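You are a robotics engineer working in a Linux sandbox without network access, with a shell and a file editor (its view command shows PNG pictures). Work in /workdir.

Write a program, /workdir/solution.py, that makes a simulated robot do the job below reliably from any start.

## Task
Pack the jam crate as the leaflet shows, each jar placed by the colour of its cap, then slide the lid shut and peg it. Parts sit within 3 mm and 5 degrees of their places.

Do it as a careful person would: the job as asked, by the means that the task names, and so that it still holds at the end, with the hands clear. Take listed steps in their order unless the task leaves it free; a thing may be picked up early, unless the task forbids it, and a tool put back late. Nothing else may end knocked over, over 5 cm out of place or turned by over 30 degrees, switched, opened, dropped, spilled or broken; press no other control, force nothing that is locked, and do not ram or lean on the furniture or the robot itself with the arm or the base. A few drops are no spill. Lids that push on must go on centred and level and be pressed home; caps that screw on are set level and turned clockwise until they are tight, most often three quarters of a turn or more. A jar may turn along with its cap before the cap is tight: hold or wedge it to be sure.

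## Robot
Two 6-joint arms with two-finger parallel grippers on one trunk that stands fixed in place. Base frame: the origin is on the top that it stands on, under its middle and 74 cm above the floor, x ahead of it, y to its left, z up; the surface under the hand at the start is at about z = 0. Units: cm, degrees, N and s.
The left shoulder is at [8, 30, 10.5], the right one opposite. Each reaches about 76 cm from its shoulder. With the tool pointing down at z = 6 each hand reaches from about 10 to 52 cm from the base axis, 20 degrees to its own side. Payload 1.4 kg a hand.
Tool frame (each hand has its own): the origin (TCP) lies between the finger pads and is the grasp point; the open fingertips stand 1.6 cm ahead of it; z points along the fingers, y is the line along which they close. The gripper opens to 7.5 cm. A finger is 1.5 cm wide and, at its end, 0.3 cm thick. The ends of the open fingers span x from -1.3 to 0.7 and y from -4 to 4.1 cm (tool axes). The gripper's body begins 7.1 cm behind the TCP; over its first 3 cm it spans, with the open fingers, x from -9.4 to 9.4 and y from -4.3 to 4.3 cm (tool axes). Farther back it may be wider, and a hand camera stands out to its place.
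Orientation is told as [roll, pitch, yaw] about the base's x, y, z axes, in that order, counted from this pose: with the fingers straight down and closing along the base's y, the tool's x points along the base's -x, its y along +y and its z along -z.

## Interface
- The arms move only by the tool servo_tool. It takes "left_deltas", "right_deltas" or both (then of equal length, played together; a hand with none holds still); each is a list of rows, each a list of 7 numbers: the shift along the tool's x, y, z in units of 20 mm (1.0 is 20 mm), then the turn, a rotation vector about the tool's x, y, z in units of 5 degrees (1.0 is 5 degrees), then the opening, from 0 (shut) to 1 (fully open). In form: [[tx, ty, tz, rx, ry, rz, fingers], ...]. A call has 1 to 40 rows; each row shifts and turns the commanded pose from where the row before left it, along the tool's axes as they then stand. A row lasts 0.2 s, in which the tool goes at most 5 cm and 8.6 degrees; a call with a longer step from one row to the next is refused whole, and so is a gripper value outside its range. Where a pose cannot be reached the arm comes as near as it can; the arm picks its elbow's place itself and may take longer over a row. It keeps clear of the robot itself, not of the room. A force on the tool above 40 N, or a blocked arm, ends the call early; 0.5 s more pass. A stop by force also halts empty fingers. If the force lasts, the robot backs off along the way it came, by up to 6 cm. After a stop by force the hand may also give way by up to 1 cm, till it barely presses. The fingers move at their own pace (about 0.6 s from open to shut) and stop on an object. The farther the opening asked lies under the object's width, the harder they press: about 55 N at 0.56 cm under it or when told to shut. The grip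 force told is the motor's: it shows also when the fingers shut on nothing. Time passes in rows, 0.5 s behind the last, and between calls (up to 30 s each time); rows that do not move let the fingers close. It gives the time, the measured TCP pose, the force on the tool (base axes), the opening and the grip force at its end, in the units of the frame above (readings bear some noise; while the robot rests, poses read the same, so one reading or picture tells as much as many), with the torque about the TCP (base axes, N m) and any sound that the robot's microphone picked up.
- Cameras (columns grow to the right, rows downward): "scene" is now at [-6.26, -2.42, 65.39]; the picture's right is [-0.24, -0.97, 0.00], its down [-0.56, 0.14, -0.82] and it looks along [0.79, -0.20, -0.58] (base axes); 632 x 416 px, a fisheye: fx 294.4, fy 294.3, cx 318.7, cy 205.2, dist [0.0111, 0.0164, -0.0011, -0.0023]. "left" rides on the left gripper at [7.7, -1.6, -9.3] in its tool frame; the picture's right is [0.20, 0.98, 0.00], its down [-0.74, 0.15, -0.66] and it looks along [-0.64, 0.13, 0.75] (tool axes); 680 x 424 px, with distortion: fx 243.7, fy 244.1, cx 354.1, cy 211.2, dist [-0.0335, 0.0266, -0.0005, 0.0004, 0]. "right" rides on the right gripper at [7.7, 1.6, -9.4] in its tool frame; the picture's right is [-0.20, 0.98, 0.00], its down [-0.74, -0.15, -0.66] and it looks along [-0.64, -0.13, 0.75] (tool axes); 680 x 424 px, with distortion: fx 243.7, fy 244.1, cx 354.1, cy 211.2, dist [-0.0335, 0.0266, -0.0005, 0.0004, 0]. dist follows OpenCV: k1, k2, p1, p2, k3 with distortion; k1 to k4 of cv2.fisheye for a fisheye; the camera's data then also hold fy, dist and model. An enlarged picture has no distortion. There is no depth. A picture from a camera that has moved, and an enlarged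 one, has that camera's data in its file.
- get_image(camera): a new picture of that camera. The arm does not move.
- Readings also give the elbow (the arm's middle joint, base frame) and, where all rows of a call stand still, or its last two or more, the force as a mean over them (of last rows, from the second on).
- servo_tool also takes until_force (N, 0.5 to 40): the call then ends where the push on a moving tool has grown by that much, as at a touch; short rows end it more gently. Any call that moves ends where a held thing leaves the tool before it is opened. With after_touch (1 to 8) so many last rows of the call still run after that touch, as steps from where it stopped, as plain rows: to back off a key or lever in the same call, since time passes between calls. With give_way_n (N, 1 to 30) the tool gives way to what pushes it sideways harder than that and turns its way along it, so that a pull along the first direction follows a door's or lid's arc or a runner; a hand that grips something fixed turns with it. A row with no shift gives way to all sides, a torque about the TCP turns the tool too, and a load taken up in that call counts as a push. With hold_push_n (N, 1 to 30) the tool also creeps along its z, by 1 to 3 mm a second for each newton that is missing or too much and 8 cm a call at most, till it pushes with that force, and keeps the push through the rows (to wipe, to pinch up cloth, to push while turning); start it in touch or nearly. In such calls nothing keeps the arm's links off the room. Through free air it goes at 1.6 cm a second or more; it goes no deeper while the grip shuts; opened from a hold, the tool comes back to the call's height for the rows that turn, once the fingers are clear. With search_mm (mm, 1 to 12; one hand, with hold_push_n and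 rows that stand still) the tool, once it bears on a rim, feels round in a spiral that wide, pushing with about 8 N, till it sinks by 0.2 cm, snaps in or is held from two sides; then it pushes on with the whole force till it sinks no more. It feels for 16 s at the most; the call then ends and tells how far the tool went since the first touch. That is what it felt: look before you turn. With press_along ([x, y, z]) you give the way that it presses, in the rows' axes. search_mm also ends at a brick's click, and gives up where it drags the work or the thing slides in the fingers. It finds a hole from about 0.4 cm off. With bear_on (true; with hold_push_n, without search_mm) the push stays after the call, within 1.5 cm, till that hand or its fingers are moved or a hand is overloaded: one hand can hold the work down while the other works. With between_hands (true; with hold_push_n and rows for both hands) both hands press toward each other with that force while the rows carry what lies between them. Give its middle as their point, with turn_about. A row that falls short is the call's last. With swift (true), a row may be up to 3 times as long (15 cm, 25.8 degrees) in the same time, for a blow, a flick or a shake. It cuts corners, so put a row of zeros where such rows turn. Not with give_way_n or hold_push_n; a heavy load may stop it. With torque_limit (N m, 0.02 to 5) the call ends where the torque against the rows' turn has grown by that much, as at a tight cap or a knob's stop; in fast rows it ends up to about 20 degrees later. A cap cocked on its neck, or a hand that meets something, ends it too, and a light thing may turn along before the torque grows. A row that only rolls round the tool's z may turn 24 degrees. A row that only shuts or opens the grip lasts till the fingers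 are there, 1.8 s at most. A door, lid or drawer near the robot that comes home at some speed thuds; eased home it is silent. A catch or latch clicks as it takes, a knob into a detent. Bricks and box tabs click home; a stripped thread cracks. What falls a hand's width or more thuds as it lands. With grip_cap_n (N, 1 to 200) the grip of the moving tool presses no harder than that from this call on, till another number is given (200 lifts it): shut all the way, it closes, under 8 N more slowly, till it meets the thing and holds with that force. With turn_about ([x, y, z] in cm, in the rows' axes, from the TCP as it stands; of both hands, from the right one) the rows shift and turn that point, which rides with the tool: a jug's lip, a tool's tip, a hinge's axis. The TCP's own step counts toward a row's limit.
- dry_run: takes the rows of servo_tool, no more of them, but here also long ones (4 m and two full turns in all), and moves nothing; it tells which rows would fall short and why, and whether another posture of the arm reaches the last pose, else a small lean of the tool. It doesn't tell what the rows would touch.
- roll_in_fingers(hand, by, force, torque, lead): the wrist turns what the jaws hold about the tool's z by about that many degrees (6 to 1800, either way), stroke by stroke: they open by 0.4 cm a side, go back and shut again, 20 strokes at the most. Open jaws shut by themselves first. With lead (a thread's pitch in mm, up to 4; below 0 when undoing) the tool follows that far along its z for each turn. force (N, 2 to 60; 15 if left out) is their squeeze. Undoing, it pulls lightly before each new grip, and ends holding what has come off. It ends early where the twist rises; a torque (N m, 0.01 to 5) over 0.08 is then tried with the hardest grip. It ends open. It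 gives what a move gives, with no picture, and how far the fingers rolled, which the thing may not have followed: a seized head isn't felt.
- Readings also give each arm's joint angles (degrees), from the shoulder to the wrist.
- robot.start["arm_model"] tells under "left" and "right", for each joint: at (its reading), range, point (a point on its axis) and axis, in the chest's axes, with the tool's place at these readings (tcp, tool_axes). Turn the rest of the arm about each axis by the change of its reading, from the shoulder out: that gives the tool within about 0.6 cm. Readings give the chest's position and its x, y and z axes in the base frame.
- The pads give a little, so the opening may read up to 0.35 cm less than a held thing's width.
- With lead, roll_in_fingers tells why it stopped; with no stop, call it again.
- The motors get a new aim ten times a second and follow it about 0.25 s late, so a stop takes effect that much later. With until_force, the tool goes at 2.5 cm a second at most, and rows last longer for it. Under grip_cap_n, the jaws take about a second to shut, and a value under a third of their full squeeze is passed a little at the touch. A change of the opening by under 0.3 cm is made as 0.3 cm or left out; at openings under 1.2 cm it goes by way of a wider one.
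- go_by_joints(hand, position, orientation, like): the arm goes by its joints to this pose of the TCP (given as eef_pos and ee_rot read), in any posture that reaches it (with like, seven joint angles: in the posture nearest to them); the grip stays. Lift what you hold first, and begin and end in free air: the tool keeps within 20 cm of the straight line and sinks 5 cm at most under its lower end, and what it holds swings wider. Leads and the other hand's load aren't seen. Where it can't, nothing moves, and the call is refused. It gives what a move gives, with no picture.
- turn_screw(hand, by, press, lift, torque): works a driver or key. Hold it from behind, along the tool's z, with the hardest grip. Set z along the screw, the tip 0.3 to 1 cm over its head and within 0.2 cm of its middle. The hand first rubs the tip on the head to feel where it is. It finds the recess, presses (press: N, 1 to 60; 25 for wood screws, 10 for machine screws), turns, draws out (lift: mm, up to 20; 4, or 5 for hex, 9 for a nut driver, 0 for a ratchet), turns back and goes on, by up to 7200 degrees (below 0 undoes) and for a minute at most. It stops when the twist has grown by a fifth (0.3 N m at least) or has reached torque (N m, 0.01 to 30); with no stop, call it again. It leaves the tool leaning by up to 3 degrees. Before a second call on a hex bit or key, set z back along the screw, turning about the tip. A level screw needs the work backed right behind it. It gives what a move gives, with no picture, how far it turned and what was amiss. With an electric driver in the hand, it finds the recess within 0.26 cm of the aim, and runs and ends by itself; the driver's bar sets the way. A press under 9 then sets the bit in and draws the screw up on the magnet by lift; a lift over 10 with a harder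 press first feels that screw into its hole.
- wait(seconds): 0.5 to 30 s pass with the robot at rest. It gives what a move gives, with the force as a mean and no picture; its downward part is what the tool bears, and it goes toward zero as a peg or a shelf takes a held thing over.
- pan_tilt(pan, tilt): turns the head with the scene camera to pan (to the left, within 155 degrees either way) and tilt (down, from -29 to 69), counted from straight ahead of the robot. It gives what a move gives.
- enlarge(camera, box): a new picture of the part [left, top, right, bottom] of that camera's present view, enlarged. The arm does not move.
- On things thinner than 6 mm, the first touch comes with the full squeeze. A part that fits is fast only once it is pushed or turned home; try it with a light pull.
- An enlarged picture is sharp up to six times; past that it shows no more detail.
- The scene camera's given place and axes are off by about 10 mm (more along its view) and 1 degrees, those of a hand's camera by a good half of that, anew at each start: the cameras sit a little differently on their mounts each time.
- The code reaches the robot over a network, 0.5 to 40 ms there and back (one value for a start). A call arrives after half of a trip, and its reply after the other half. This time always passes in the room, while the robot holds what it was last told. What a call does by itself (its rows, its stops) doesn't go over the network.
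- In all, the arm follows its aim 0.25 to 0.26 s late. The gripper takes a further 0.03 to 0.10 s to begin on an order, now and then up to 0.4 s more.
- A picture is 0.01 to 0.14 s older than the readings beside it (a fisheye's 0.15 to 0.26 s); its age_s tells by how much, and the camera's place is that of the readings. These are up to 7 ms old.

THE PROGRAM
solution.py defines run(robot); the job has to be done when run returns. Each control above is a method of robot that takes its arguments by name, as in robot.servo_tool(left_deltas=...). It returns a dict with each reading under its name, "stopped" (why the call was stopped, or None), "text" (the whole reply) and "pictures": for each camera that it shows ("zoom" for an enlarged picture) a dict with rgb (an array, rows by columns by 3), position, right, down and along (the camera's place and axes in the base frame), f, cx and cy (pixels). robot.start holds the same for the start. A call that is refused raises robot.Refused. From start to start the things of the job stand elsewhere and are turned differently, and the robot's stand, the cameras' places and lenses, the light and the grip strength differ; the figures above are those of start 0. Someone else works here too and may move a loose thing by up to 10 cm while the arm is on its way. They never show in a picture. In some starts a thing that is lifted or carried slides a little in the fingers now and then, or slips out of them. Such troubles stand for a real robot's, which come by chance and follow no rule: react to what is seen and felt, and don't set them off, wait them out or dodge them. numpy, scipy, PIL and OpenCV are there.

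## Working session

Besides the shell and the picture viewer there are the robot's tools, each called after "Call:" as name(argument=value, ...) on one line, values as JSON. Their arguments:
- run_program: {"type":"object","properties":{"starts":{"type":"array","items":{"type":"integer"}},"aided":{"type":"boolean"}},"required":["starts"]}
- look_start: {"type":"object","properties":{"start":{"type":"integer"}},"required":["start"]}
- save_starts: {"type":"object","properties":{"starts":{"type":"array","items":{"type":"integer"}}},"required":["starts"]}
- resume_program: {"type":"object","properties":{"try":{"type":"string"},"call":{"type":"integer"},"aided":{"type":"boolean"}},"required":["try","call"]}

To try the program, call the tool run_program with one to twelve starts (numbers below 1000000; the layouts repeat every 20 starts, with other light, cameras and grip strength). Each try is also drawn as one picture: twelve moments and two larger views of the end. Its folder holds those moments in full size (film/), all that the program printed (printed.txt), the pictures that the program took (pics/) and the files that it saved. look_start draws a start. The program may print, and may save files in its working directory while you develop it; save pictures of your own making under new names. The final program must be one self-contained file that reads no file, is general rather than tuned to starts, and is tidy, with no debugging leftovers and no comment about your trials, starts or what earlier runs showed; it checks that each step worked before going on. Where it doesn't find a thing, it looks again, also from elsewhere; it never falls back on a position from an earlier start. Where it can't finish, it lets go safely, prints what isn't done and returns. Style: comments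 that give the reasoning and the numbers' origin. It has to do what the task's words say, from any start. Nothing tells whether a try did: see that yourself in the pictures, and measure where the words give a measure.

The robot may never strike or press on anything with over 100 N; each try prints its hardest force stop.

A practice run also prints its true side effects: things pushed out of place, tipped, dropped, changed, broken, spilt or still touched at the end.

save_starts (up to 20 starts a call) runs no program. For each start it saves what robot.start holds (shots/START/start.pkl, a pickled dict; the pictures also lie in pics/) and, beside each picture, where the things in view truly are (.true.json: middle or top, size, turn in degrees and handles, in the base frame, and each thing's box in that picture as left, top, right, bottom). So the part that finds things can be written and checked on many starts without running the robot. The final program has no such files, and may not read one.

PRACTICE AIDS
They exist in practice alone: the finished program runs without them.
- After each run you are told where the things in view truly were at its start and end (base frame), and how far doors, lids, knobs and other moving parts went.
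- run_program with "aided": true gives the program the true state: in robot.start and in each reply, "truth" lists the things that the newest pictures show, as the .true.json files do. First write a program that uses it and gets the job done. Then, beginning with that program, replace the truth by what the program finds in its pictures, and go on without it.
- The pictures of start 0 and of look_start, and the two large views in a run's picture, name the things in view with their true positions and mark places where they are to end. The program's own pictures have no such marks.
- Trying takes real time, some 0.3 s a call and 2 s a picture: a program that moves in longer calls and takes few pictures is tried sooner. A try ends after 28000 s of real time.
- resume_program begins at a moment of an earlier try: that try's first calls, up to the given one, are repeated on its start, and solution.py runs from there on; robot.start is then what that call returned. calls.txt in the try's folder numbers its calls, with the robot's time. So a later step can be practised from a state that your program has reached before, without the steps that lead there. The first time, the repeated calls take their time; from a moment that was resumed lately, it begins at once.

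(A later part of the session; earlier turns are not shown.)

Call:
run_program(starts=[100,101,102,103,104,105,106,107,108,109,110,111])

```text
start 100: the program ran to its end; ended at 652 s after 480 calls; force stops 0; side effects: none; picture: runs/037_start100/film.png
truly, at the start (base frame, cm): jam crate middle [37.3, 1.9, 4.5], turned -94.0 degrees; long divider middle [44.0, -25.0, 3.0], turned -90.0 degrees; short divider middle [38.5, -18.2, 3.0], turned -90.0 degrees; short divider middle [38.5, -31.8, 3.0], turned -90.0 degrees; strawberry jam jar middle [31.2, 21.9, 3.8], turned -123.0 degrees; quince jam jar middle [39.7, 31.0, 3.8], turned -109.0 degrees; plum jam jar middle [22.4, 21.7, 3.8], turned -95.0 degrees; gooseberry jam jar middle [40.0, 22.2, 3.8], turned -81.0 degrees; apricot jam jar middle [22.1, 30.5, 3.8], turned -67.0 degrees; blueberry jam jar middle [30.9, 30.7, 3.8], turned -53.0 degrees; sliding lid middle [28.0, -22.8, 3.0], turned -90.0 degrees; lid peg middle [27.5, -35.8, 2.3], turned -90.0 degrees; green tray middle [33.5, -25.0, 1.1], turned -90.0 degrees; green tray middle [31.1, 26.3, 0.8], turned -88.0 degrees; yellow t-shirt middle [43.7, 53.6, 3.4], its own corners (two of the hem, then the upper outer ends) [[43.7, 46.7, 0.2], [43.7, 52.4, 0.1], [53.0, 56.5, 0.1], [35.5, 47.7, 0.5]], the middle of its top edge [44.2, 62.7, 0.2], 21% lying open; jam crate leaflet middle [59.2, 8.4, 13.3], turned -88.0 degrees
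truly, at the end (base frame, cm): jam crate middle [24.0, 3.0, 4.5], turned -90.0 degrees; long divider middle [24.0, 3.0, 3.2], turned -90.0 degrees; short divider middle [24.0, 6.1, 3.2], turned 178.0 degrees; short divider middle [24.0, 0.0, 3.2], turned -180.0 degrees; strawberry jam jar middle [27.1, 9.1, 4.0], turned 61.0 degrees; quince jam jar middle [26.9, 3.0, 4.0], turned -110.0 degrees; plum jam jar middle [27.2, -3.0, 4.0], turned -97.0 degrees; gooseberry jam jar middle [21.0, 9.1, 4.0], turned -11.0 degrees; apricot jam jar middle [21.0, 3.1, 4.0], turned -28.0 degrees; blueberry jam jar middle [21.0, -3.0, 4.0], turned -54.0 degrees; sliding lid middle [24.0, 2.3, 9.0], turned -90.0 degrees; lid peg middle [24.0, -6.8, 8.3], turned -70.0 degrees; green tray middle [31.1, 26.3, 0.8], turned -88.0 degrees; green tray middle [33.4, -25.0, 1.1], turned -90.0 degrees; yellow t-shirt middle [43.7, 53.6, 3.4], its own corners (two of the hem, then the upper outer ends) [[43.7, 46.7, 0.2], [43.7, 52.4, 0.1], [53.0, 56.5, 0.1], [35.5, 47.7, 0.5]], the middle of its top edge [44.2, 62.7, 0.2], 21% lying open
480 The crate is packed, shut and pegged.

start 101: the program ran to its end; ended at 611 s after 429 calls; force stops 0; side effects: none; picture: runs/037_start101/film.png
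truly, at the start (base frame, cm): jam crate middle [33.5, 5.1, 4.5], turned -164.0 degrees; long divider middle [44.0, -25.0, 3.0], turned -90.0 degrees; short divider middle [38.5, -18.2, 3.0], turned -90.0 degrees; short divider middle [38.5, -31.8, 3.0], turned -90.0 degrees; strawberry jam jar middle [33.0, 21.6, 3.8], turned -125.0 degrees; quince jam jar middle [41.8, 30.4, 3.8], turned -111.0 degrees; plum jam jar middle [24.2, 21.6, 3.8], turned -97.0 degrees; gooseberry jam jar middle [41.8, 21.6, 3.8], turned -83.0 degrees; apricot jam jar middle [24.2, 30.4, 3.8], turned -69.0 degrees; blueberry jam jar middle [33.0, 30.4, 3.8], turned -55.0 degrees; sliding lid middle [28.0, -22.8, 3.0], turned -90.0 degrees; lid peg middle [27.5, -35.8, 2.3], turned -90.0 degrees; green tray middle [33.0, 26.0, 0.8], turned -90.0 degrees; green tray middle [33.5, -25.0, 1.1], turned -90.0 degrees; yellow t-shirt middle [43.7, 53.6, 3.4], its own corners (two of the hem, then the upper outer ends) [[43.7, 46.7, 0.2], [43.7, 52.4, 0.1], [53.0, 56.5, 0.1], [35.5, 47.7, 0.5]], the middle of its top edge [44.2, 62.7, 0.2], 21% lying open; jam crate leaflet middle [59.8, 8.6, 13.3], turned -89.0 degrees
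truly, at the end (base frame, cm): jam crate middle [22.2, 2.8, 4.5], turned -91.0 degrees; long divider middle [22.1, 2.8, 3.2], turned -91.0 degrees; short divider middle [22.2, 5.8, 3.2], turned 179.0 degrees; short divider middle [22.0, -0.2, 3.2], turned -1.0 degrees; strawberry jam jar middle [25.4, 8.9, 4.0], turned 99.0 degrees; quince jam jar middle [25.1, 2.8, 4.0], turned -112.0 degrees; plum jam jar middle [25.2, -3.3, 4.0], turned -99.0 degrees; gooseberry jam jar middle [19.4, 9.0, 4.0], turned -9.0 degrees; apricot jam jar middle [19.2, 2.8, 4.0], turned -30.0 degrees; blueberry jam jar middle [19.0, -3.2, 4.0], turned -55.0 degrees; sliding lid middle [22.2, 2.1, 9.0], turned -91.0 degrees; lid peg middle [22.0, -7.0, 8.3], turned -75.0 degrees; green tray middle [33.0, 26.0, 0.8], turned -90.0 degrees; green tray middle [33.4, -25.0, 1.1], turned -90.0 degrees; yellow t-shirt middle [43.7, 53.6, 3.4], its own corners (two of the hem, then the upper outer ends) [[43.7, 46.7, 0.2], [43.7, 52.4, 0.1], [53.0, 56.5, 0.1], [35.5, 47.7, 0.5]], the middle of its top edge [44.2, 62.7, 0.2], 21% lying open
429 The crate is packed, shut and pegged.

start 102: the program ran to its end; ended at 697 s after 514 calls; force stops 0; side effects: none; picture: runs/037_start102/film.png
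truly, at the start (base frame, cm): jam crate middle [34.4, 4.2, 4.5], turned -179.0 degrees; long divider middle [44.0, -25.0, 3.0], turned -90.0 degrees; short divider middle [38.5, -18.2, 3.0], turned -90.0 degrees; short divider middle [38.5, -31.8, 3.0], turned -90.0 degrees; strawberry jam jar middle [33.0, 21.6, 3.8], turned -125.0 degrees; quince jam jar middle [41.8, 30.4, 3.8], turned -111.0 degrees; plum jam jar middle [24.2, 21.6, 3.8], turned -97.0 degrees; gooseberry jam jar middle [41.8, 21.6, 3.8], turned -83.0 degrees; apricot jam jar middle [24.2, 30.4, 3.8], turned -69.0 degrees; blueberry jam jar middle [33.0, 30.4, 3.8], turned -55.0 degrees; sliding lid middle [28.0, -22.8, 3.0], turned -90.0 degrees; lid peg middle [27.5, -35.8, 2.3], turned -90.0 degrees; green tray middle [33.0, 26.0, 0.8], turned -90.0 degrees; green tray middle [33.5, -25.0, 1.1], turned -90.0 degrees; yellow t-shirt middle [43.7, 53.6, 3.4], its own corners (two of the hem, then the upper outer ends) [[43.7, 46.7, 0.2], [43.7, 52.4, 0.1], [53.0, 56.5, 0.1], [35.5, 47.7, 0.5]], the middle of its top edge [44.2, 62.7, 0.2], 21% lying open; jam crate leaflet middle [59.0, 4.8, 13.3], turned -90.0 degrees
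truly, at the end (base frame, cm): jam crate middle [21.9, 2.8, 4.5], turned -92.0 degrees; long divider middle [21.9, 2.9, 3.2], turned -92.0 degrees; short divider middle [22.0, 5.9, 3.2], turned 176.0 degrees; short divider middle [21.8, -0.2, 3.2], turned 2.0 degrees; strawberry jam jar middle [25.3, 8.9, 4.0], turned 17.0 degrees; quince jam jar middle [25.0, 2.8, 4.0], turned -113.0 degrees; plum jam jar middle [24.8, -3.2, 4.0], turned -99.0 degrees; gooseberry jam jar middle [19.2, 9.0, 4.0], turned -12.0 degrees; apricot jam jar middle [18.8, 2.9, 4.0], turned -31.0 degrees; blueberry jam jar middle [18.6, -3.1, 4.0], turned -57.0 degrees; sliding lid middle [21.8, 2.1, 9.0], turned -92.0 degrees; lid peg middle [21.5, -7.0, 8.3], turned -72.0 degrees; green tray middle [33.0, 26.0, 0.8], turned -90.0 degrees; green tray middle [33.5, -25.0, 1.1], turned -90.0 degrees; yellow t-shirt middle [43.7, 53.6, 3.4], its own corners (two of the hem, then the upper outer ends) [[43.7, 46.7, 0.2], [43.7, 52.4, 0.1], [53.0, 56.5, 0.1], [35.5, 47.7, 0.5]], the middle of its top edge [44.2, 62.7, 0.2], 21% lying open
514 The crate is packed, shut and pegged.

start 103: the program ran to its end; ended at 544 s after 400 calls; force stops 0; side effects: none; picture: runs/037_start103/film.png
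truly, at the start (base frame, cm): jam crate middle [27.9, 1.6, 4.5], turned 176.0 degrees; long divider middle [44.2, -26.2, 3.0], turned -94.0 degrees; short divider middle [39.2, -19.0, 3.0], turned -94.0 degrees; short divider middle [38.2, -32.6, 3.0], turned -94.0 degrees; strawberry jam jar middle [31.9, 22.1, 3.8], turned -123.0 degrees; quince jam jar middle [40.3, 31.2, 3.8], turned -109.0 degrees; plum jam jar middle [23.1, 21.7, 3.8], turned -95.0 degrees; gooseberry jam jar middle [40.7, 22.5, 3.8], turned -81.0 degrees; apricot jam jar middle [22.7, 30.5, 3.8], turned -67.0 degrees; blueberry jam jar middle [31.5, 30.9, 3.8], turned -53.0 degrees; sliding lid middle [28.4, -22.8, 3.0], turned -94.0 degrees; lid peg middle [27.0, -35.7, 2.3], turned -94.0 degrees; green tray middle [31.7, 26.5, 0.8], turned -88.0 degrees; green tray middle [33.7, -25.4, 1.1], turned -94.0 degrees; yellow t-shirt middle [43.7, 53.6, 3.4], its own corners (two of the hem, then the upper outer ends) [[43.7, 46.7, 0.2], [43.7, 52.4, 0.1], [53.0, 56.5, 0.1], [35.5, 47.7, 0.5]], the middle of its top edge [44.2, 62.7, 0.2], 21% lying open; jam crate leaflet middle [59.5, 7.2, 13.3], turned -90.0 degrees
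truly, at the end (base frame, cm): jam crate middle [23.6, 3.3, 4.5], turned -91.0 degrees; long divider middle [23.5, 3.4, 3.2], turned -91.0 degrees; short divider middle [23.5, 6.5, 3.2], turned 179.0 degrees; short divider middle [23.5, 0.3, 3.2], turned 179.0 degrees; strawberry jam jar middle [26.7, 9.4, 4.0], turned 59.0 degrees; quince jam jar middle [40.3, 31.2, 3.8], turned -109.0 degrees; plum jam jar middle [25.0, 16.8, 5.0], turned -86.0 degrees; gooseberry jam jar middle [40.7, 22.5, 3.8], turned -81.0 degrees; apricot jam jar middle [22.7, 30.5, 3.8], turned -67.0 degrees; blueberry jam jar middle [31.5, 30.9, 3.8], turned -53.0 degrees; sliding lid middle [28.4, -22.8, 3.0], turned -94.0 degrees; lid peg middle [27.1, -35.7, 2.3], turned -94.0 degrees; green tray middle [31.7, 26.5, 0.8], turned -88.0 degrees; green tray middle [33.8, -25.4, 1.1], turned -94.0 degrees; yellow t-shirt middle [43.7, 53.6, 3.4], its own corners (two of the hem, then the upper outer ends) [[43.7, 46.7, 0.2], [43.7, 52.4, 0.1], [53.0, 56.5, 0.1], [35.5, 47.7, 0.5]], the middle of its top edge [44.2, 62.7, 0.2], 21% lying open
157 Trouble: the first short divider is not where it should be
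186 Trouble: the left arm stopped: stopped in row 5 (left hand): the held thing left the tool; the commanded pose is now the measured one
253 Trouble: the left arm stopped: stopped in row 9 (left hand): the held thing left the tool; the commanded pose is now the measured one
292 Trouble: the purple jar is not to be seen
328 Trouble: the purple jar is not to be seen
364 Trouble: the purple jar is not to be seen
400 Trouble: the purple jar is not to be seen
400 Not done: purple jar, yellow jar, green jar, blue jar, orange jar, lid, peg

start 104: the program ran to its end; ended at 639 s after 463 calls; force stops 0; side effects: none; picture: runs/037_start104/film.png
truly, at the start (base frame, cm): jam crate middle [32.8, 0.9, 4.5], turned 9.0 degrees; long divider middle [44.0, -25.0, 3.0], turned -90.0 degrees; short divider middle [38.5, -18.2, 3.0], turned -90.0 degrees; short divider middle [38.5, -31.8, 3.0], turned -90.0 degrees; strawberry jam jar middle [33.4, 21.8, 3.8], turned -127.0 degrees; quince jam jar middle [42.4, 30.3, 3.8], turned -113.0 degrees; plum jam jar middle [24.6, 22.0, 3.8], turned -99.0 degrees; gooseberry jam jar middle [42.2, 21.5, 3.8], turned -85.0 degrees; apricot jam jar middle [24.8, 30.8, 3.8], turned -71.0 degrees; blueberry jam jar middle [33.6, 30.6, 3.8], turned -57.0 degrees; sliding lid middle [28.0, -22.8, 3.0], turned -90.0 degrees; lid peg middle [27.5, -35.8, 2.3], turned -90.0 degrees; green tray middle [33.5, 26.2, 0.8], turned -92.0 degrees; green tray middle [33.5, -25.0, 1.1], turned -90.0 degrees; yellow t-shirt middle [43.7, 53.6, 3.4], its own corners (two of the hem, then the upper outer ends) [[43.7, 46.7, 0.2], [43.7, 52.4, 0.1], [53.0, 56.5, 0.1], [35.5, 47.7, 0.5]], the middle of its top edge [44.2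, 62.7, 0.2], 21% lying open; jam crate leaflet middle [58.8, 5.5, 13.3], turned -91.0 degrees
truly, at the end (base frame, cm): jam crate middle [23.7, 2.7, 4.5], turned -88.0 degrees; long divider middle [23.6, 2.8, 3.2], turned -88.0 degrees; short divider middle [23.6, 5.8, 3.2], turned -177.0 degrees; short divider middle [23.8, -0.3, 3.2], turned 2.0 degrees; strawberry jam jar middle [26.5, 8.9, 4.0], turned 80.0 degrees; quince jam jar middle [26.6, 2.8, 4.0], turned -111.0 degrees; plum jam jar middle [27.1, -3.2, 4.0], turned -96.0 degrees; gooseberry jam jar middle [20.4, 8.7, 4.0], turned -8.0 degrees; apricot jam jar middle [20.6, 2.6, 4.0], turned -29.0 degrees; blueberry jam jar middle [20.9, -3.5, 4.0], turned -56.0 degrees; sliding lid middle [23.7, 2.0, 9.0], turned -88.0 degrees; lid peg middle [24.0, -7.1, 8.3], turned -68.0 degrees; green tray middle [33.5, -25.0, 1.1], turned -90.0 degrees; green tray middle [33.5, 26.2, 0.8], turned -92.0 degrees; yellow t-shirt middle [43.7, 53.6, 3.4], its own corners (two of the hem, then the upper outer ends) [[43.7, 46.7, 0.2], [43.7, 52.4, 0.1], [53.0, 56.5, 0.1], [35.5, 47.7, 0.5]], the middle of its top edge [44.2, 62.7, 0.2], 21% lying open
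463 The crate is packed, shut and pegged.

start 105: the program ran to its end; ended at 621 s after 461 calls; force stops 0; side effects: none; picture: runs/037_start105/film.png
truly, at the start (base frame, cm): jam crate middle [34.7, 3.5, 4.5], turned -95.0 degrees; long divider middle [44.0, -25.0, 3.0], turned -90.0 degrees; short divider middle [38.5, -18.2, 3.0], turned -90.0 degrees; short divider middle [38.5, -31.8, 3.0], turned -90.0 degrees; strawberry jam jar middle [34.7, 22.4, 3.8], turned -120.0 degrees; quince jam jar middle [42.8, 31.9, 3.8], turned -106.0 degrees; plum jam jar middle [25.9, 21.7, 3.8], turned -92.0 degrees; gooseberry jam jar middle [43.5, 23.1, 3.8], turned -78.0 degrees; apricot jam jar middle [25.2, 30.5, 3.8], turned -64.0 degrees; blueberry jam jar middle [34.0, 31.2, 3.8], turned -50.0 degrees; sliding lid middle [28.0, -22.8, 3.0], turned -90.0 degrees; lid peg middle [27.5, -35.8, 2.3], turned -90.0 degrees; green tray middle [34.4, 26.8, 0.8], turned -85.0 degrees; green tray middle [33.5, -25.0, 1.1], turned -90.0 degrees; yellow t-shirt middle [43.7, 53.6, 3.4], its own corners (two of the hem, then the upper outer ends) [[43.7, 46.7, 0.2], [43.7, 52.4, 0.1], [53.0, 56.5, 0.1], [35.5, 47.7, 0.5]], the middle of its top edge [44.2, 62.7, 0.2], 21% lying open; jam crate leaflet middle [60.0, 6.0, 13.3], turned -90.0 degrees
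truly, at the end (base frame, cm): jam crate middle [24.5, 2.2, 4.5], turned -89.0 degrees; long divider middle [24.5, 2.3, 3.2], turned -89.0 degrees; short divider middle [24.5, 5.4, 3.2], turned -179.0 degrees; short divider middle [24.5, -0.8, 3.2], turned 179.0 degrees; strawberry jam jar middle [27.4, 8.4, 4.0], turned 84.0 degrees; quince jam jar middle [27.5, 2.2, 4.0], turned -107.0 degrees; plum jam jar middle [27.4, -3.9, 4.0], turned -93.0 degrees; gooseberry jam jar middle [21.4, 8.4, 4.0], turned -4.0 degrees; apricot jam jar middle [21.3, 2.2, 4.0], turned -25.0 degrees; blueberry jam jar middle [21.4, -3.8, 4.0], turned -51.0 degrees; sliding lid middle [24.5, 1.5, 9.0], turned -89.0 degrees; lid peg middle [24.6, -7.6, 8.3], turned -70.0 degrees; green tray middle [33.5, -25.0, 1.1], turned -90.0 degrees; green tray middle [34.4, 26.8, 0.8], turned -85.0 degrees; yellow t-shirt middle [43.7, 53.6, 3.4], its own corners (two of the hem, then the upper outer ends) [[43.7, 46.7, 0.2], [43.7, 52.4, 0.1], [53.0, 56.5, 0.1], [35.5, 47.7, 0.5]], the middle of its top edge [44.2, 62.7, 0.2], 21% lying open
461 The crate is packed, shut and pegged.

start 106: the program ran to its end; ended at 643 s after 459 calls; force stops 0; side effects: none; picture: runs/037_start106/film.png
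truly, at the start (base frame, cm): jam crate middle [34.6, 0.9, 4.5], turned 166.0 degrees; long divider middle [44.0, -25.0, 3.0], turned -90.0 degrees; short divider middle [38.5, -18.2, 3.0], turned -90.0 degrees; short divider middle [38.5, -31.8, 3.0], turned -90.0 degrees; strawberry jam jar middle [33.0, 21.6, 3.8], turned -125.0 degrees; quince jam jar middle [41.8, 30.4, 3.8], turned -111.0 degrees; plum jam jar middle [24.2, 21.6, 3.8], turned -97.0 degrees; gooseberry jam jar middle [41.8, 21.6, 3.8], turned -83.0 degrees; apricot jam jar middle [24.2, 30.4, 3.8], turned -69.0 degrees; blueberry jam jar middle [33.0, 30.4, 3.8], turned -55.0 degrees; sliding lid middle [28.0, -22.8, 3.0], turned -90.0 degrees; lid peg middle [27.5, -35.8, 2.3], turned -90.0 degrees; green tray middle [33.0, 26.0, 0.8], turned -90.0 degrees; green tray middle [33.5, -25.0, 1.1], turned -90.0 degrees; yellow t-shirt middle [43.7, 53.6, 3.4], its own corners (two of the hem, then the upper outer ends) [[43.7, 46.7, 0.2], [43.7, 52.4, 0.1], [53.0, 56.5, 0.1], [35.5, 47.7, 0.5]], the middle of its top edge [44.2, 62.7, 0.2], 21% lying open; jam crate leaflet middle [59.6, 7.8, 13.3], turned -88.0 degrees
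truly, at the end (base frame, cm): jam crate middle [24.2, 3.5, 4.5], turned -93.0 degrees; long divider middle [24.1, 3.6, 3.2], turned -93.0 degrees; short divider middle [24.3, 6.7, 3.2], turned 177.0 degrees; short divider middle [24.0, 0.6, 3.2], turned -4.0 degrees; strawberry jam jar middle [27.6, 9.5, 4.0], turned 99.0 degrees; quince jam jar middle [27.2, 3.3, 4.0], turned -112.0 degrees; plum jam jar middle [27.0, -2.7, 4.0], turned -99.0 degrees; gooseberry jam jar middle [21.5, 9.9, 4.0], turned -9.0 degrees; apricot jam jar middle [21.1, 3.7, 4.0], turned -31.0 degrees; blueberry jam jar middle [20.8, -2.3, 4.0], turned -56.0 degrees; sliding lid middle [24.1, 2.8, 9.0], turned -93.0 degrees; lid peg middle [23.7, -6.3, 8.3], turned -73.0 degrees; green tray middle [33.0, 26.0, 0.8], turned -90.0 degrees; green tray middle [33.5, -25.0, 1.1], turned -90.0 degrees; yellow t-shirt middle [43.7, 53.6, 3.4], its own corners (two of the hem, then the upper outer ends) [[43.7, 46.7, 0.2], [43.7, 52.4, 0.1], [53.0, 56.5, 0.1], [35.5, 47.7, 0.5]], the middle of its top edge [44.2, 62.7, 0.2], 21% lying open; jam crate leaflet middle [59.6, 7.8, 13.3], turned -88.0 degrees
459 The crate is packed, shut and pegged.

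start 107: the program ran to its end; ended at 631 s after 466 calls; force stops 0; side effects: none; picture: runs/037_start107/film.png
truly, at the start (base frame, cm): jam crate middle [37.4, 3.0, 4.5], turned -89.0 degrees; long divider middle [43.8, -25.8, 3.0], turned -90.0 degrees; short divider middle [38.3, -19.1, 3.0], turned -90.0 degrees; short divider middle [38.4, -32.7, 3.0], turned -90.0 degrees; strawberry jam jar middle [33.0, 21.6, 3.8], turned -125.0 degrees; quince jam jar middle [41.8, 30.4, 3.8], turned -111.0 degrees; plum jam jar middle [24.2, 21.6, 3.8], turned -97.0 degrees; gooseberry jam jar middle [41.8, 21.6, 3.8], turned -83.0 degrees; apricot jam jar middle [24.2, 30.4, 3.8], turned -69.0 degrees; blueberry jam jar middle [33.0, 30.4, 3.8], turned -55.0 degrees; sliding lid middle [27.8, -23.7, 3.0], turned -90.0 degrees; lid peg middle [27.4, -36.8, 2.3], turned -90.0 degrees; green tray middle [33.0, 26.0, 0.8], turned -90.0 degrees; green tray middle [33.3, -25.9, 1.1], turned -90.0 degrees; yellow t-shirt middle [43.7, 53.6, 3.4], its own corners (two of the hem, then the upper outer ends) [[43.7, 46.7, 0.2], [43.7, 52.4, 0.1], [53.0, 56.5, 0.1], [35.5, 47.7, 0.5]], the middle of its top edge [44.2, 62.7, 0.2], 21% lying open; jam crate leaflet middle [59.1, 5.0, 13.3], turned -90.0 degrees
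truly, at the end (base frame, cm): jam crate middle [24.4, 2.1, 4.5], turned -90.0 degrees; long divider middle [24.3, 2.1, 3.2], turned -90.0 degrees; short divider middle [24.4, 5.2, 3.2], turned -180.0 degrees; short divider middle [24.4, -0.9, 3.2], turned 1.0 degrees; strawberry jam jar middle [27.4, 8.3, 4.0], turned 101.0 degrees; quince jam jar middle [27.2, 2.3, 4.0], turned -111.0 degrees; plum jam jar middle [27.4, -3.8, 4.0], turned -97.0 degrees; gooseberry jam jar middle [21.4, 8.3, 4.0], turned -8.0 degrees; apricot jam jar middle [21.3, 2.1, 4.0], turned -28.0 degrees; blueberry jam jar middle [21.4, -4.0, 4.0], turned -56.0 degrees; sliding lid middle [24.3, 1.4, 9.0], turned -90.0 degrees; lid peg middle [24.3, -7.7, 8.3], turned -50.0 degrees; green tray middle [33.0, 26.0, 0.8], turned -90.0 degrees; green tray middle [33.5, -25.9, 1.1], turned -90.0 degrees; yellow t-shirt middle [43.7, 53.6, 3.4], its own corners (two of the hem, then the upper outer ends) [[43.7, 46.7, 0.2], [43.7, 52.4, 0.1], [53.0, 56.5, 0.1], [35.5, 47.7, 0.5]], the middle of its top edge [44.2, 62.7, 0.2], 21% lying open
466 The crate is packed, shut and pegged.

start 108: the program ran to its end; ended at 636 s after 440 calls; force stops 0; side effects: none; picture: runs/037_start108/film.png
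truly, at the start (base frame, cm): jam crate middle [32.9, 0.8, 4.5], turned -23.0 degrees; long divider middle [44.0, -25.0, 3.0], turned -90.0 degrees; short divider middle [38.5, -18.2, 3.0], turned -90.0 degrees; short divider middle [38.5, -31.8, 3.0], turned -90.0 degrees; strawberry jam jar middle [32.1, 22.3, 3.8], turned -125.0 degrees; quince jam jar middle [42.0, 32.3, 3.8], turned 56.0 degrees; plum jam jar middle [23.3, 22.3, 3.8], turned -97.0 degrees; gooseberry jam jar middle [40.9, 22.3, 3.8], turned -83.0 degrees; apricot jam jar middle [23.3, 31.1, 3.8], turned -69.0 degrees; blueberry jam jar middle [32.1, 31.1, 3.8], turned -55.0 degrees; sliding lid middle [28.0, -22.8, 3.0], turned -90.0 degrees; lid peg middle [27.5, -35.8, 2.3], turned -90.0 degrees; green tray middle [32.1, 26.7, 0.8], turned -90.0 degrees; green tray middle [33.5, -25.0, 1.1], turned -90.0 degrees; yellow t-shirt middle [43.7, 53.6, 3.4], its own corners (two of the hem, then the upper outer ends) [[43.7, 46.7, 0.2], [43.7, 52.4, 0.1], [53.0, 56.5, 0.1], [35.5, 47.7, 0.5]], the middle of its top edge [44.2, 62.7, 0.2], 21% lying open; jam crate leaflet middle [59.0, 8.7, 13.3], turned -91.0 degrees
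truly, at the end (base frame, cm): jam crate middle [23.1, 2.5, 4.5], turned -89.0 degrees; long divider middle [23.1, 2.5, 3.2], turned -89.0 degrees; short divider middle [23.0, 5.6, 3.2], turned -179.0 degrees; short divider middle [23.1, -0.5, 3.2], turned -178.0 degrees; strawberry jam jar middle [26.1, 8.7, 4.0], turned 101.0 degrees; quince jam jar middle [26.1, 2.5, 4.0], turned 57.0 degrees; plum jam jar middle [26.3, -3.6, 4.0], turned -117.0 degrees; gooseberry jam jar middle [19.9, 8.6, 4.0], turned 133.0 degrees; apricot jam jar middle [19.9, 2.4, 4.0], turned -48.0 degrees; blueberry jam jar middle [20.2, -3.6, 4.0], turned -54.0 degrees; sliding lid middle [23.1, 1.8, 9.0], turned -88.0 degrees; lid peg middle [23.4, -7.3, 8.3], turned -69.0 degrees; green tray middle [32.1, 26.7, 0.8], turned -90.0 degrees; green tray middle [33.6, -25.0, 1.1], turned -90.0 degrees; yellow t-shirt middle [43.7, 53.6, 3.4], its own corners (two of the hem, then the upper outer ends) [[43.7, 46.7, 0.2], [43.7, 52.4, 0.1], [53.0, 56.5, 0.1], [35.5, 47.7, 0.5]], the middle of its top edge [44.2, 62.7, 0.2], 21% lying open
440 The crate is packed, shut and pegged.

start 109: the program ran to its end; ended at 645 s after 458 calls; force stops 0; side effects: none; picture: runs/037_start109/film.png
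truly, at the start (base frame, cm): jam crate middle [35.2, 5.4, 4.5], turned -168.0 degrees; long divider middle [44.0, -25.0, 3.0], turned -90.0 degrees; short divider middle [38.5, -18.2, 3.0], turned -90.0 degrees; short divider middle [38.5, -31.8, 3.0], turned -90.0 degrees; strawberry jam jar middle [32.9, 21.8, 3.8], turned -125.0 degrees; quince jam jar middle [41.6, 30.6, 3.8], turned -111.0 degrees; plum jam jar middle [24.1, 21.7, 3.8], turned -97.0 degrees; gooseberry jam jar middle [41.7, 21.8, 3.8], turned -83.0 degrees; apricot jam jar middle [24.0, 30.5, 3.8], turned -69.0 degrees; blueberry jam jar middle [32.8, 30.6, 3.8], turned -55.0 degrees; sliding lid middle [28.0, -22.8, 3.0], turned -90.0 degrees; lid peg middle [27.5, -35.8, 2.3], turned -90.0 degrees; green tray middle [32.9, 26.2, 0.8], turned -90.0 degrees; green tray middle [33.5, -25.0, 1.1], turned -90.0 degrees; yellow t-shirt middle [43.7, 53.6, 3.4], its own corners (two of the hem, then the upper outer ends) [[43.7, 46.7, 0.2], [43.7, 52.4, 0.1], [53.0, 56.5, 0.1], [35.5, 47.7, 0.5]], the middle of its top edge [44.2, 62.7, 0.2], 21% lying open; jam crate leaflet middle [59.1, -0.3, 13.3], turned -90.0 degrees
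truly, at the end (base frame, cm): jam crate middle [23.6, 3.3, 4.5], turned -91.0 degrees; long divider middle [23.6, 3.3, 3.2], turned -92.0 degrees; short divider middle [23.7, 6.5, 3.2], turned 178.0 degrees; short divider middle [23.5, 0.3, 3.2], turned 179.0 degrees; strawberry jam jar middle [26.8, 9.4, 4.0], turned 59.0 degrees; quince jam jar middle [26.6, 3.2, 4.0], turned -112.0 degrees; plum jam jar middle [26.6, -2.8, 4.0], turned -99.0 degrees; gooseberry jam jar middle [20.7, 9.5, 4.0], turned 151.0 degrees; apricot jam jar middle [20.7, 3.3, 4.0], turned -30.0 degrees; blueberry jam jar middle [20.5, -2.7, 4.0], turned -56.0 degrees; sliding lid middle [23.6, 2.5, 9.0], turned -91.0 degrees; lid peg middle [23.4, -6.5, 8.3], turned -72.0 degrees; green tray middle [32.9, 26.2, 0.8], turned -90.0 degrees; green tray middle [33.5, -25.0, 1.1], turned -90.0 degrees; yellow t-shirt middle [43.7, 53.6, 3.4], its own corners (two of the hem, then the upper outer ends) [[43.7, 46.7, 0.2], [43.7, 52.4, 0.1], [53.0, 56.5, 0.1], [35.5, 47.7, 0.5]], the middle of its top edge [44.2, 62.7, 0.2], 21% lying open
458 The crate is packed, shut and pegged.

start 110: the program ran to its end; ended at 638 s after 445 calls; force stops 0; side effects: none; picture: runs/037_start110/film.png
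truly, at the start (base frame, cm): jam crate middle [33.5, 3.5, 4.5], turned -90.0 degrees; long divider middle [43.9, -23.7, 3.0], turned -92.0 degrees; short divider middle [38.6, -16.7, 3.0], turned -92.0 degrees; short divider middle [38.1, -30.3, 3.0], turned -92.0 degrees; strawberry jam jar middle [33.0, 21.6, 3.8], turned -125.0 degrees; quince jam jar middle [41.8, 30.4, 3.8], turned -111.0 degrees; plum jam jar middle [24.2, 21.6, 3.8], turned -97.0 degrees; gooseberry jam jar middle [41.8, 21.6, 3.8], turned -83.0 degrees; apricot jam jar middle [24.2, 30.4, 3.8], turned -69.0 degrees; blueberry jam jar middle [33.0, 30.4, 3.8], turned -55.0 degrees; sliding lid middle [28.0, -20.9, 3.0], turned -92.0 degrees; lid peg middle [26.9, -33.9, 2.3], turned -92.0 degrees; green tray middle [33.0, 26.0, 0.8], turned -90.0 degrees; green tray middle [33.4, -23.3, 1.1], turned -92.0 degrees; yellow t-shirt middle [43.7, 53.6, 3.4], its own corners (two of the hem, then the upper outer ends) [[43.7, 46.7, 0.2], [43.7, 52.4, 0.1], [53.0, 56.5, 0.1], [35.5, 47.7, 0.5]], the middle of its top edge [44.2, 62.7, 0.2], 21% lying open; jam crate leaflet middle [59.6, 6.6, 13.3], turned -91.0 degrees
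truly, at the end (base frame, cm): jam crate middle [24.0, 4.0, 4.5], turned -92.0 degrees; long divider middle [23.9, 4.1, 3.2], turned -92.0 degrees; short divider middle [24.0, 7.1, 3.2], turned 174.0 degrees; short divider middle [23.8, 1.1, 3.2], turned 178.0 degrees; strawberry jam jar middle [27.2, 10.1, 4.0], turned 39.0 degrees; quince jam jar middle [27.0, 3.9, 4.0], turned -112.0 degrees; plum jam jar middle [26.7, -2.1, 4.0], turned -99.0 degrees; gooseberry jam jar middle [21.2, 10.4, 4.0], turned 131.0 degrees; apricot jam jar middle [21.0, 4.2, 4.0], turned -30.0 degrees; blueberry jam jar middle [20.7, -1.9, 4.0], turned -57.0 degrees; sliding lid middle [23.9, 3.3, 9.0], turned -92.0 degrees; lid peg middle [23.6, -5.8, 8.3], turned -72.0 degrees; green tray middle [33.0, 26.0, 0.8], turned -90.0 degrees; green tray middle [33.3, -23.3, 1.1], turned -92.0 degrees; yellow t-shirt middle [43.7, 53.6, 3.4], its own corners (two of the hem, then the upper outer ends) [[43.7, 46.7, 0.2], [43.7, 52.4, 0.1], [53.0, 56.5, 0.1], [35.5, 47.7, 0.5]], the middle of its top edge [44.2, 62.7, 0.2], 21% lying open
445 The crate is packed, shut and pegged.

start 111: the program ran to its end; ended at 799 s after 572 calls; force stops 0; side effects: none; picture: runs/037_start111/film.png
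truly, at the start (base frame, cm): jam crate middle [33.2, 3.3, 4.5], turned -86.0 degrees; long divider middle [43.5, -24.2, 3.0], turned -92.0 degrees; short divider middle [38.3, -17.2, 3.0], turned -92.0 degrees; short divider middle [37.8, -30.7, 3.0], turned -92.0 degrees; strawberry jam jar middle [34.2, 21.9, 3.8], turned -121.0 degrees; quince jam jar middle [42.4, 31.2, 3.8], turned -107.0 degrees; plum jam jar middle [25.4, 21.3, 3.8], turned -93.0 degrees; gooseberry jam jar middle [42.9, 22.4, 3.8], turned -79.0 degrees; apricot jam jar middle [24.8, 30.1, 3.8], turned -65.0 degrees; blueberry jam jar middle [33.6, 30.7, 3.8], turned -51.0 degrees; sliding lid middle [27.6, -21.3, 3.0], turned -92.0 degrees; lid peg middle [26.6, -34.3, 2.3], turned -92.0 degrees; green tray middle [33.9, 26.3, 0.8], turned -86.0 degrees; green tray middle [33.1, -23.7, 1.1], turned -92.0 degrees; yellow t-shirt middle [43.7, 53.6, 3.4], its own corners (two of the hem, then the upper outer ends) [[43.7, 46.7, 0.2], [43.7, 52.4, 0.1], [53.0, 56.5, 0.1], [35.5, 47.7, 0.5]], the middle of its top edge [44.2, 62.7, 0.2], 21% lying open; jam crate leaflet middle [59.6, 5.3, 13.3], turned -89.0 degrees
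truly, at the end (base frame, cm): jam crate middle [23.6, 2.7, 4.5], turned -89.0 degrees; long divider middle [23.7, 2.8, 3.2], turned -89.0 degrees; short divider middle [23.6, 5.9, 3.2], turned -178.0 degrees; short divider middle [23.8, -0.2, 3.2], turned -180.0 degrees; strawberry jam jar middle [26.8, 9.0, 4.0], turned 103.0 degrees; quince jam jar middle [26.6, 2.7, 4.0], turned -106.0 degrees; plum jam jar middle [26.7, -3.3, 4.0], turned -97.0 degrees; gooseberry jam jar middle [20.5, 8.9, 4.0], turned -9.0 degrees; apricot jam jar middle [20.6, 2.7, 4.0], turned -25.0 degrees; blueberry jam jar middle [20.7, -3.4, 4.0], turned -56.0 degrees; sliding lid middle [23.7, 1.9, 9.0], turned -90.0 degrees; lid peg middle [23.8, -7.1, 8.3], turned -89.0 degrees; green tray middle [33.9, 26.3, 0.8], turned -86.0 degrees; green tray middle [33.0, -23.7, 1.1], turned -92.0 degrees; yellow t-shirt middle [43.7, 53.6, 3.4], its own corners (two of the hem, then the upper outer ends) [[43.7, 46.7, 0.2], [43.7, 52.4, 0.1], [53.0, 56.5, 0.1], [35.5, 47.7, 0.5]], the middle of its top edge [44.2, 62.7, 0.2], 21% lying open
194 Trouble: the left arm stopped: stopped in row 5 (left hand): the held thing left the tool; the commanded pose is now the measured one
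372 Trouble: the left arm stopped: stopped in row 4 (left hand): the held thing left the tool; the commanded pose is now the measured one
572 The crate is packed, shut and pegged.
```

```bash
cd /workdir && cat ev.sh lg.sh; awk '$1>=150 && $1<=258' runs/037_start103/log.txt | grep -v ' cap \|fit .* jar .*share\|fit crate' | sed -e 's/  */ /g' | cut -c1-190 | head -90
```

```text
#!/bin/bash
# ev.sh RUN : notable events of each try
for d in /workdir/runs/$1*; do echo "== $(basename $d)"; grep -h 'PRINT\|MOVED\|STOPPED\|TEXT\|sink False\|real time\|> peer' $d/log.txt | sed -e 's/  */ /g' -e 's/\[ /[/g' -e 's/ \]/]/g' | cut -c1-200 | head -${2:-14}; grep -h 'PROBE.*red\|INSPECT.*red' $d/log.txt | sed -e 's/  */ /g' -e 's/\[ /[/g' -e 's/ \]/]/g' -e 's/PROBE true crate[^|]*/TRUE/' | tail -${3:-2}; done
#!/bin/bash
# lg.sh RUN from to : compact log
awk -v a=$2 -v b=$3 '{n=$1+0; if($1 ~ /^[0-9]+$/) cur=n; if(cur>=a && cur<=b) print}' runs/$1/log.txt | sed -e 's/  */ /g' -e 's/\[ /[/g' -e 's/ \]/]/g' -e 's/ [0-9.]*s$//' -e 's/ ok: world err/   w/' -e 's/ yaw err [-0-9.]*//' -e 's/ yaw [-0-9.]* tilt/ tilt/' | cut -c1-170
 150 fit first short divider share 0.94 n 46 odd 4.5 shift [-0.06 0.04 0.07 0.38 0.01 -0.07] 0.3s
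 151 go right [19.83 6.4 8.51] miss [-0.05 -0.16 0.08] [ 0.19 0.08 -0.06] F [-1.1 -6.4 -0.5] gap 2.01
 152 fit first short divider share 0.95 n 17 odd 0.1 shift [-0. 0.01 -0. -0.01 -0.03 0.05] 0.1s
 153 go right [19.82 6.4 5.51] miss [-0.14 -0.27 -0.07] [ 0. 0.21 -0.02] F [ 0. -1.8 1.4] gap 2.01
 154 go right [19.82 6.4 5.51] miss [ 0.08 -0.18 -0.13] [-0.26 0.23 -0.14] F [-2.4 -8.9 -1.7] gap 2.01
 155 go right [19.82 6.4 5.51] miss [-0.01 0.1 0.13] [0.18 0.01 0.07] F [-0.4 -3.4 -0.4] gap 2.01
 156 go right [19.82 6.4 5.51] miss [-0.03 -0. 0.05] [-0. 0.11 -0.02] F [1.2 3.1 1.6] gap 2.01
 157 fit first short divider share 1.00 n 1 odd 0.0 shift [ 0. 0. 0. -0. 0. -0.] 0.1s
157 PRINT Trouble: the first short divider is not where it should be
 157 t=268 > recover
 158 go right [19.79 6.39 8.06] miss [0.05 0.08 0.13] [-0.2 0. 0.01] F [1.7 5.9 1.8] gap 2.01
 159 go right [19.83 6.47 16. ] miss [0.22 0.07 0.06] [-0.11 0.09 -0.1 ] F [-2.6 -5.7 -4.8] gap 2.01
 159 t=271 > survey
 160 t=277 > seek crate 
 161 t=277 > seek first short divider 
 162 fit first short divider share 0.95 n 138 odd 1.8 shift [-0.18 -0.04 -0.02 -0.05 0.04 -0.02] 0.3s
 162 t=277 > seek lid 
 163 fit lid share 0.93 n 526 odd 7.6 shift [ 0.08 0.22 -0.19 -0.22 -0.15 -0.1 ] 1.3s
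 163 t=277 > seek peg 
 164 fit peg share 0.82 n 91 odd 4.8 shift [ 0.16 0.24 -0.2 0.11 -0.14 0.08] 0.7s
 164 t=277 > seek red jar 
 165 t=277 > seek purple jar 
 166 t=277 > seek yellow jar 
 167 t=277 > seek green jar 
 168 t=277 > seek blue jar 
 169 t=277 > seek orange jar 
 170 t=277 > bring_crate
 170 t=277 > inspect 
 171 fit first short divider share 0.93 n 91 odd 2.7 shift [ 0.08 -0.17 -0.05 -0.31 -0.02 0.33] 0.4s
 171 fit second short divider share 1.00 n 98 odd 0.2 shift [-0.01 0.02 -0.02 0.05 -0. 0.58] 0.2s
171 INSPECT | fir [-0.15 -0.07] 0.56 | sec [0.02 0. ] 0.12
 171 t=277 > fit_part red jar
 171 t=277 > grasp red jar
 171 t=277 > view_crate left
 177 go left [31.45 21.92 10.34] miss [0.11 0.25 0.13] [ 0.06 -0.09 -0.13] F [1.3 0.5 1.8] gap 6.6
 179 go left [31.45 21.91 7.34] miss [-0.11 -0.25 -0.1 ] [-0.09 -0.13 -0.11] F [ 1.2 -0.2 2.8] gap 6.6
 180 go left [31.45 21.91 7.34] miss [-0.2 -0.08 -0.13] [0.11 0.66 0.09] F [-4.4 0.5 -1.8] gap 6.6
 181 go left [31.45 21.91 7.34] miss [ 0.03 -0.09 -0.17] [-0.09 -0.03 0.09] F [ 2.5 -1. -1.7] gap 6.6
 182 go left [31.45 21.91 7.34] miss [-0.09 -0.14 -0.1 ] [ 0.02 0.17 -0.21] F [-0.7 -0.3 -2.7] gap 6.6
 183 go left [31.45 21.91 7.34] miss [-0.02 -0.09 -0.1 ] [-0.08 0.07 -0.01] F [ 2.5 -1.3 -1. ] gap 6.6
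 185 t=303 > lift red jar
186 STOPPED stopped in row 5 (left hand): the held thing left the tool; the commanded pose is now the measured one
186 PRINT Trouble: the left arm stopped: stopped in row 5 (left hand): the held thing left the tool; the commanded pose is now the measured one
 186 t=305 > recover
 188 go left [31.36 21.74 12.59] miss [-0. 0.02 -0.14] [0.01 0.3 0.1 ] F [-0.1 -0.8 -3.7] gap 0.8
 189 go left [31.36 21.76 16. ] miss [-0.1 0.03 -0.13] [0.03 0.23 0.1 ] F [-1.4 -0.2 -3.3] gap 0.8
 189 t=308 > survey
 191 t=311 > seek crate 
 192 t=311 > seek lid 
 193 fit lid share 0.93 n 527 odd 4.6 shift [ 0.06 0.17 -0.17 -0.13 -0.11 -0.07] 1.6s
 193 t=311 > seek peg 
 194 fit peg share 0.83 n 91 odd 4.2 shift [ 0.14 0.18 -0.18 0.08 -0.15 0.03] 0.6s
 194 t=311 > seek red jar 
 197 t=311 > seek purple jar 
 198 t=311 > seek yellow jar 
 199 t=311 > seek green jar 
 200 t=311 > seek blue jar 
 201 t=311 > seek orange jar 
 202 t=311 > bring_crate
 202 t=311 > fit_part red jar
 202 t=311 > grasp red jar
 202 t=311 > view_crate left
 208 go left [31.71 21.63 10.34] miss [0.03 0. 0. ] [ 0.08 -0.1 -0.16] F [ 3.6 -2. 2.5] gap 6.65
 210 go left [31.72 21.64 7.34] miss [-0.02 -0.09 -0.05] [-0.04 -0.16 0.16] F [0.1 0.2 2.1] gap 6.65
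 212 t=336 > lift red jar
 213 go left [31.67 21.65 9.85] miss [-0.16 -0.07 -0.12] [-0. 0.5 -0. ] F [-1.7 0.6 -4.3] gap 4.95
 214 go left [31.06 21.73 17.24] miss [-0.18 -0.05 -0.2 ] [ 0.06 0.65 -0.07] F [-1.2 -0.2 -5.5] gap 4.95
 215 t=339 > bring red jar
 219 t=351 > line_up red jar 0.2
 220 go left [25.67 9.13 16.36] miss [-0.04 -0.18 -0.21] [-0.11 0.52 -0.01] F [ 5.4 -3.4 0.4] gap 4.95
 223 go left [25.67 9.12 16.35] miss [-0.02 0.03 -0.18] [0.23 0.53 0.1 ] F [ 1.5 -3.3 -1.8] gap 4.95
 223 t=356 > sink red jar 8.370000000000001 
 224 go left [25.83 8.95 15.21] miss [-0.02 -0.03 -0.05] [-0.06 0.12 -0.01] F [-1. 0.9 -0.2] gap 4.95
 224 t=357 > line_up red jar 0.15
 225 go left [26.1 9.19 13.09] miss [ 0.06 -0.08 -0.09] [-0.05 -0.01 0.08] F [ 4.9 -5.4 0.9] gap 4.95
 228 go left [26.12 9.22 13.09] miss [-0.04 -0.1 -0.09] [-0.11 0.18 -0.14] F [ 0.7 -1.3 -3.5] gap 4.95
 228 t=360 > sink red jar 5.2 
 229 go left [26.12 9.22 12.04] miss [-0.05 -0.09 -0.07] [-0.03 0.25 -0.14] F [ 3.3 -4.3 0.9] gap 4.95
 229 t=362 > line_up red jar 0.1
 230 go left [26.14 9.22 8.14] miss [-0.1 -0.06 -0.05] [0.03 0.32 0.08] F [ 0.5 -2.1 0.9] gap 4.95
 233 go left [26.1 9.19 8.13] miss [-0.06 -0.02 -0.04] [-0.07 0.33 -0.05] F [-0.8 0. -3.8] gap 4.95
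 233 t=365 > seat red jar
 234 go left [26.1 9.19 7.28] miss [-0.02 -0.06 0.16] [-0.22 0.19 0.05] F [-0.1 -2.6 4. ] gap 4.95
 237 t=369 > let_go red jar
 239 go left [25.99 9.14 9.92] miss [ 0.09 -0.11 -0.06] [0.09 0.22 0.02] F [-1.8 1.6 -3.5] gap 5.34
 240 go left [26.08 9.03 16. ] miss [ 0. -0.16 -0.04] [ 0.15 0.02 -0.14] F [ 1.4 -2.4 -1.3] gap 5.34
 241 t=373 > fit_part purple jar
 241 t=373 > grasp purple jar
 244 go left [22.29 21.63 10.5 ] miss [ 0.13 -0.11 0.03] [-0.26 -0.17 -0.09] F [ 3.4 -2.2 3.2] gap 6.65
 246 go left [22.29 21.62 7.5 ] miss [-0.1 0.13 -0.1 ] [ 0.2 0.28 -0.12] F [ 1. -0.1 2. ] gap 6.65
```

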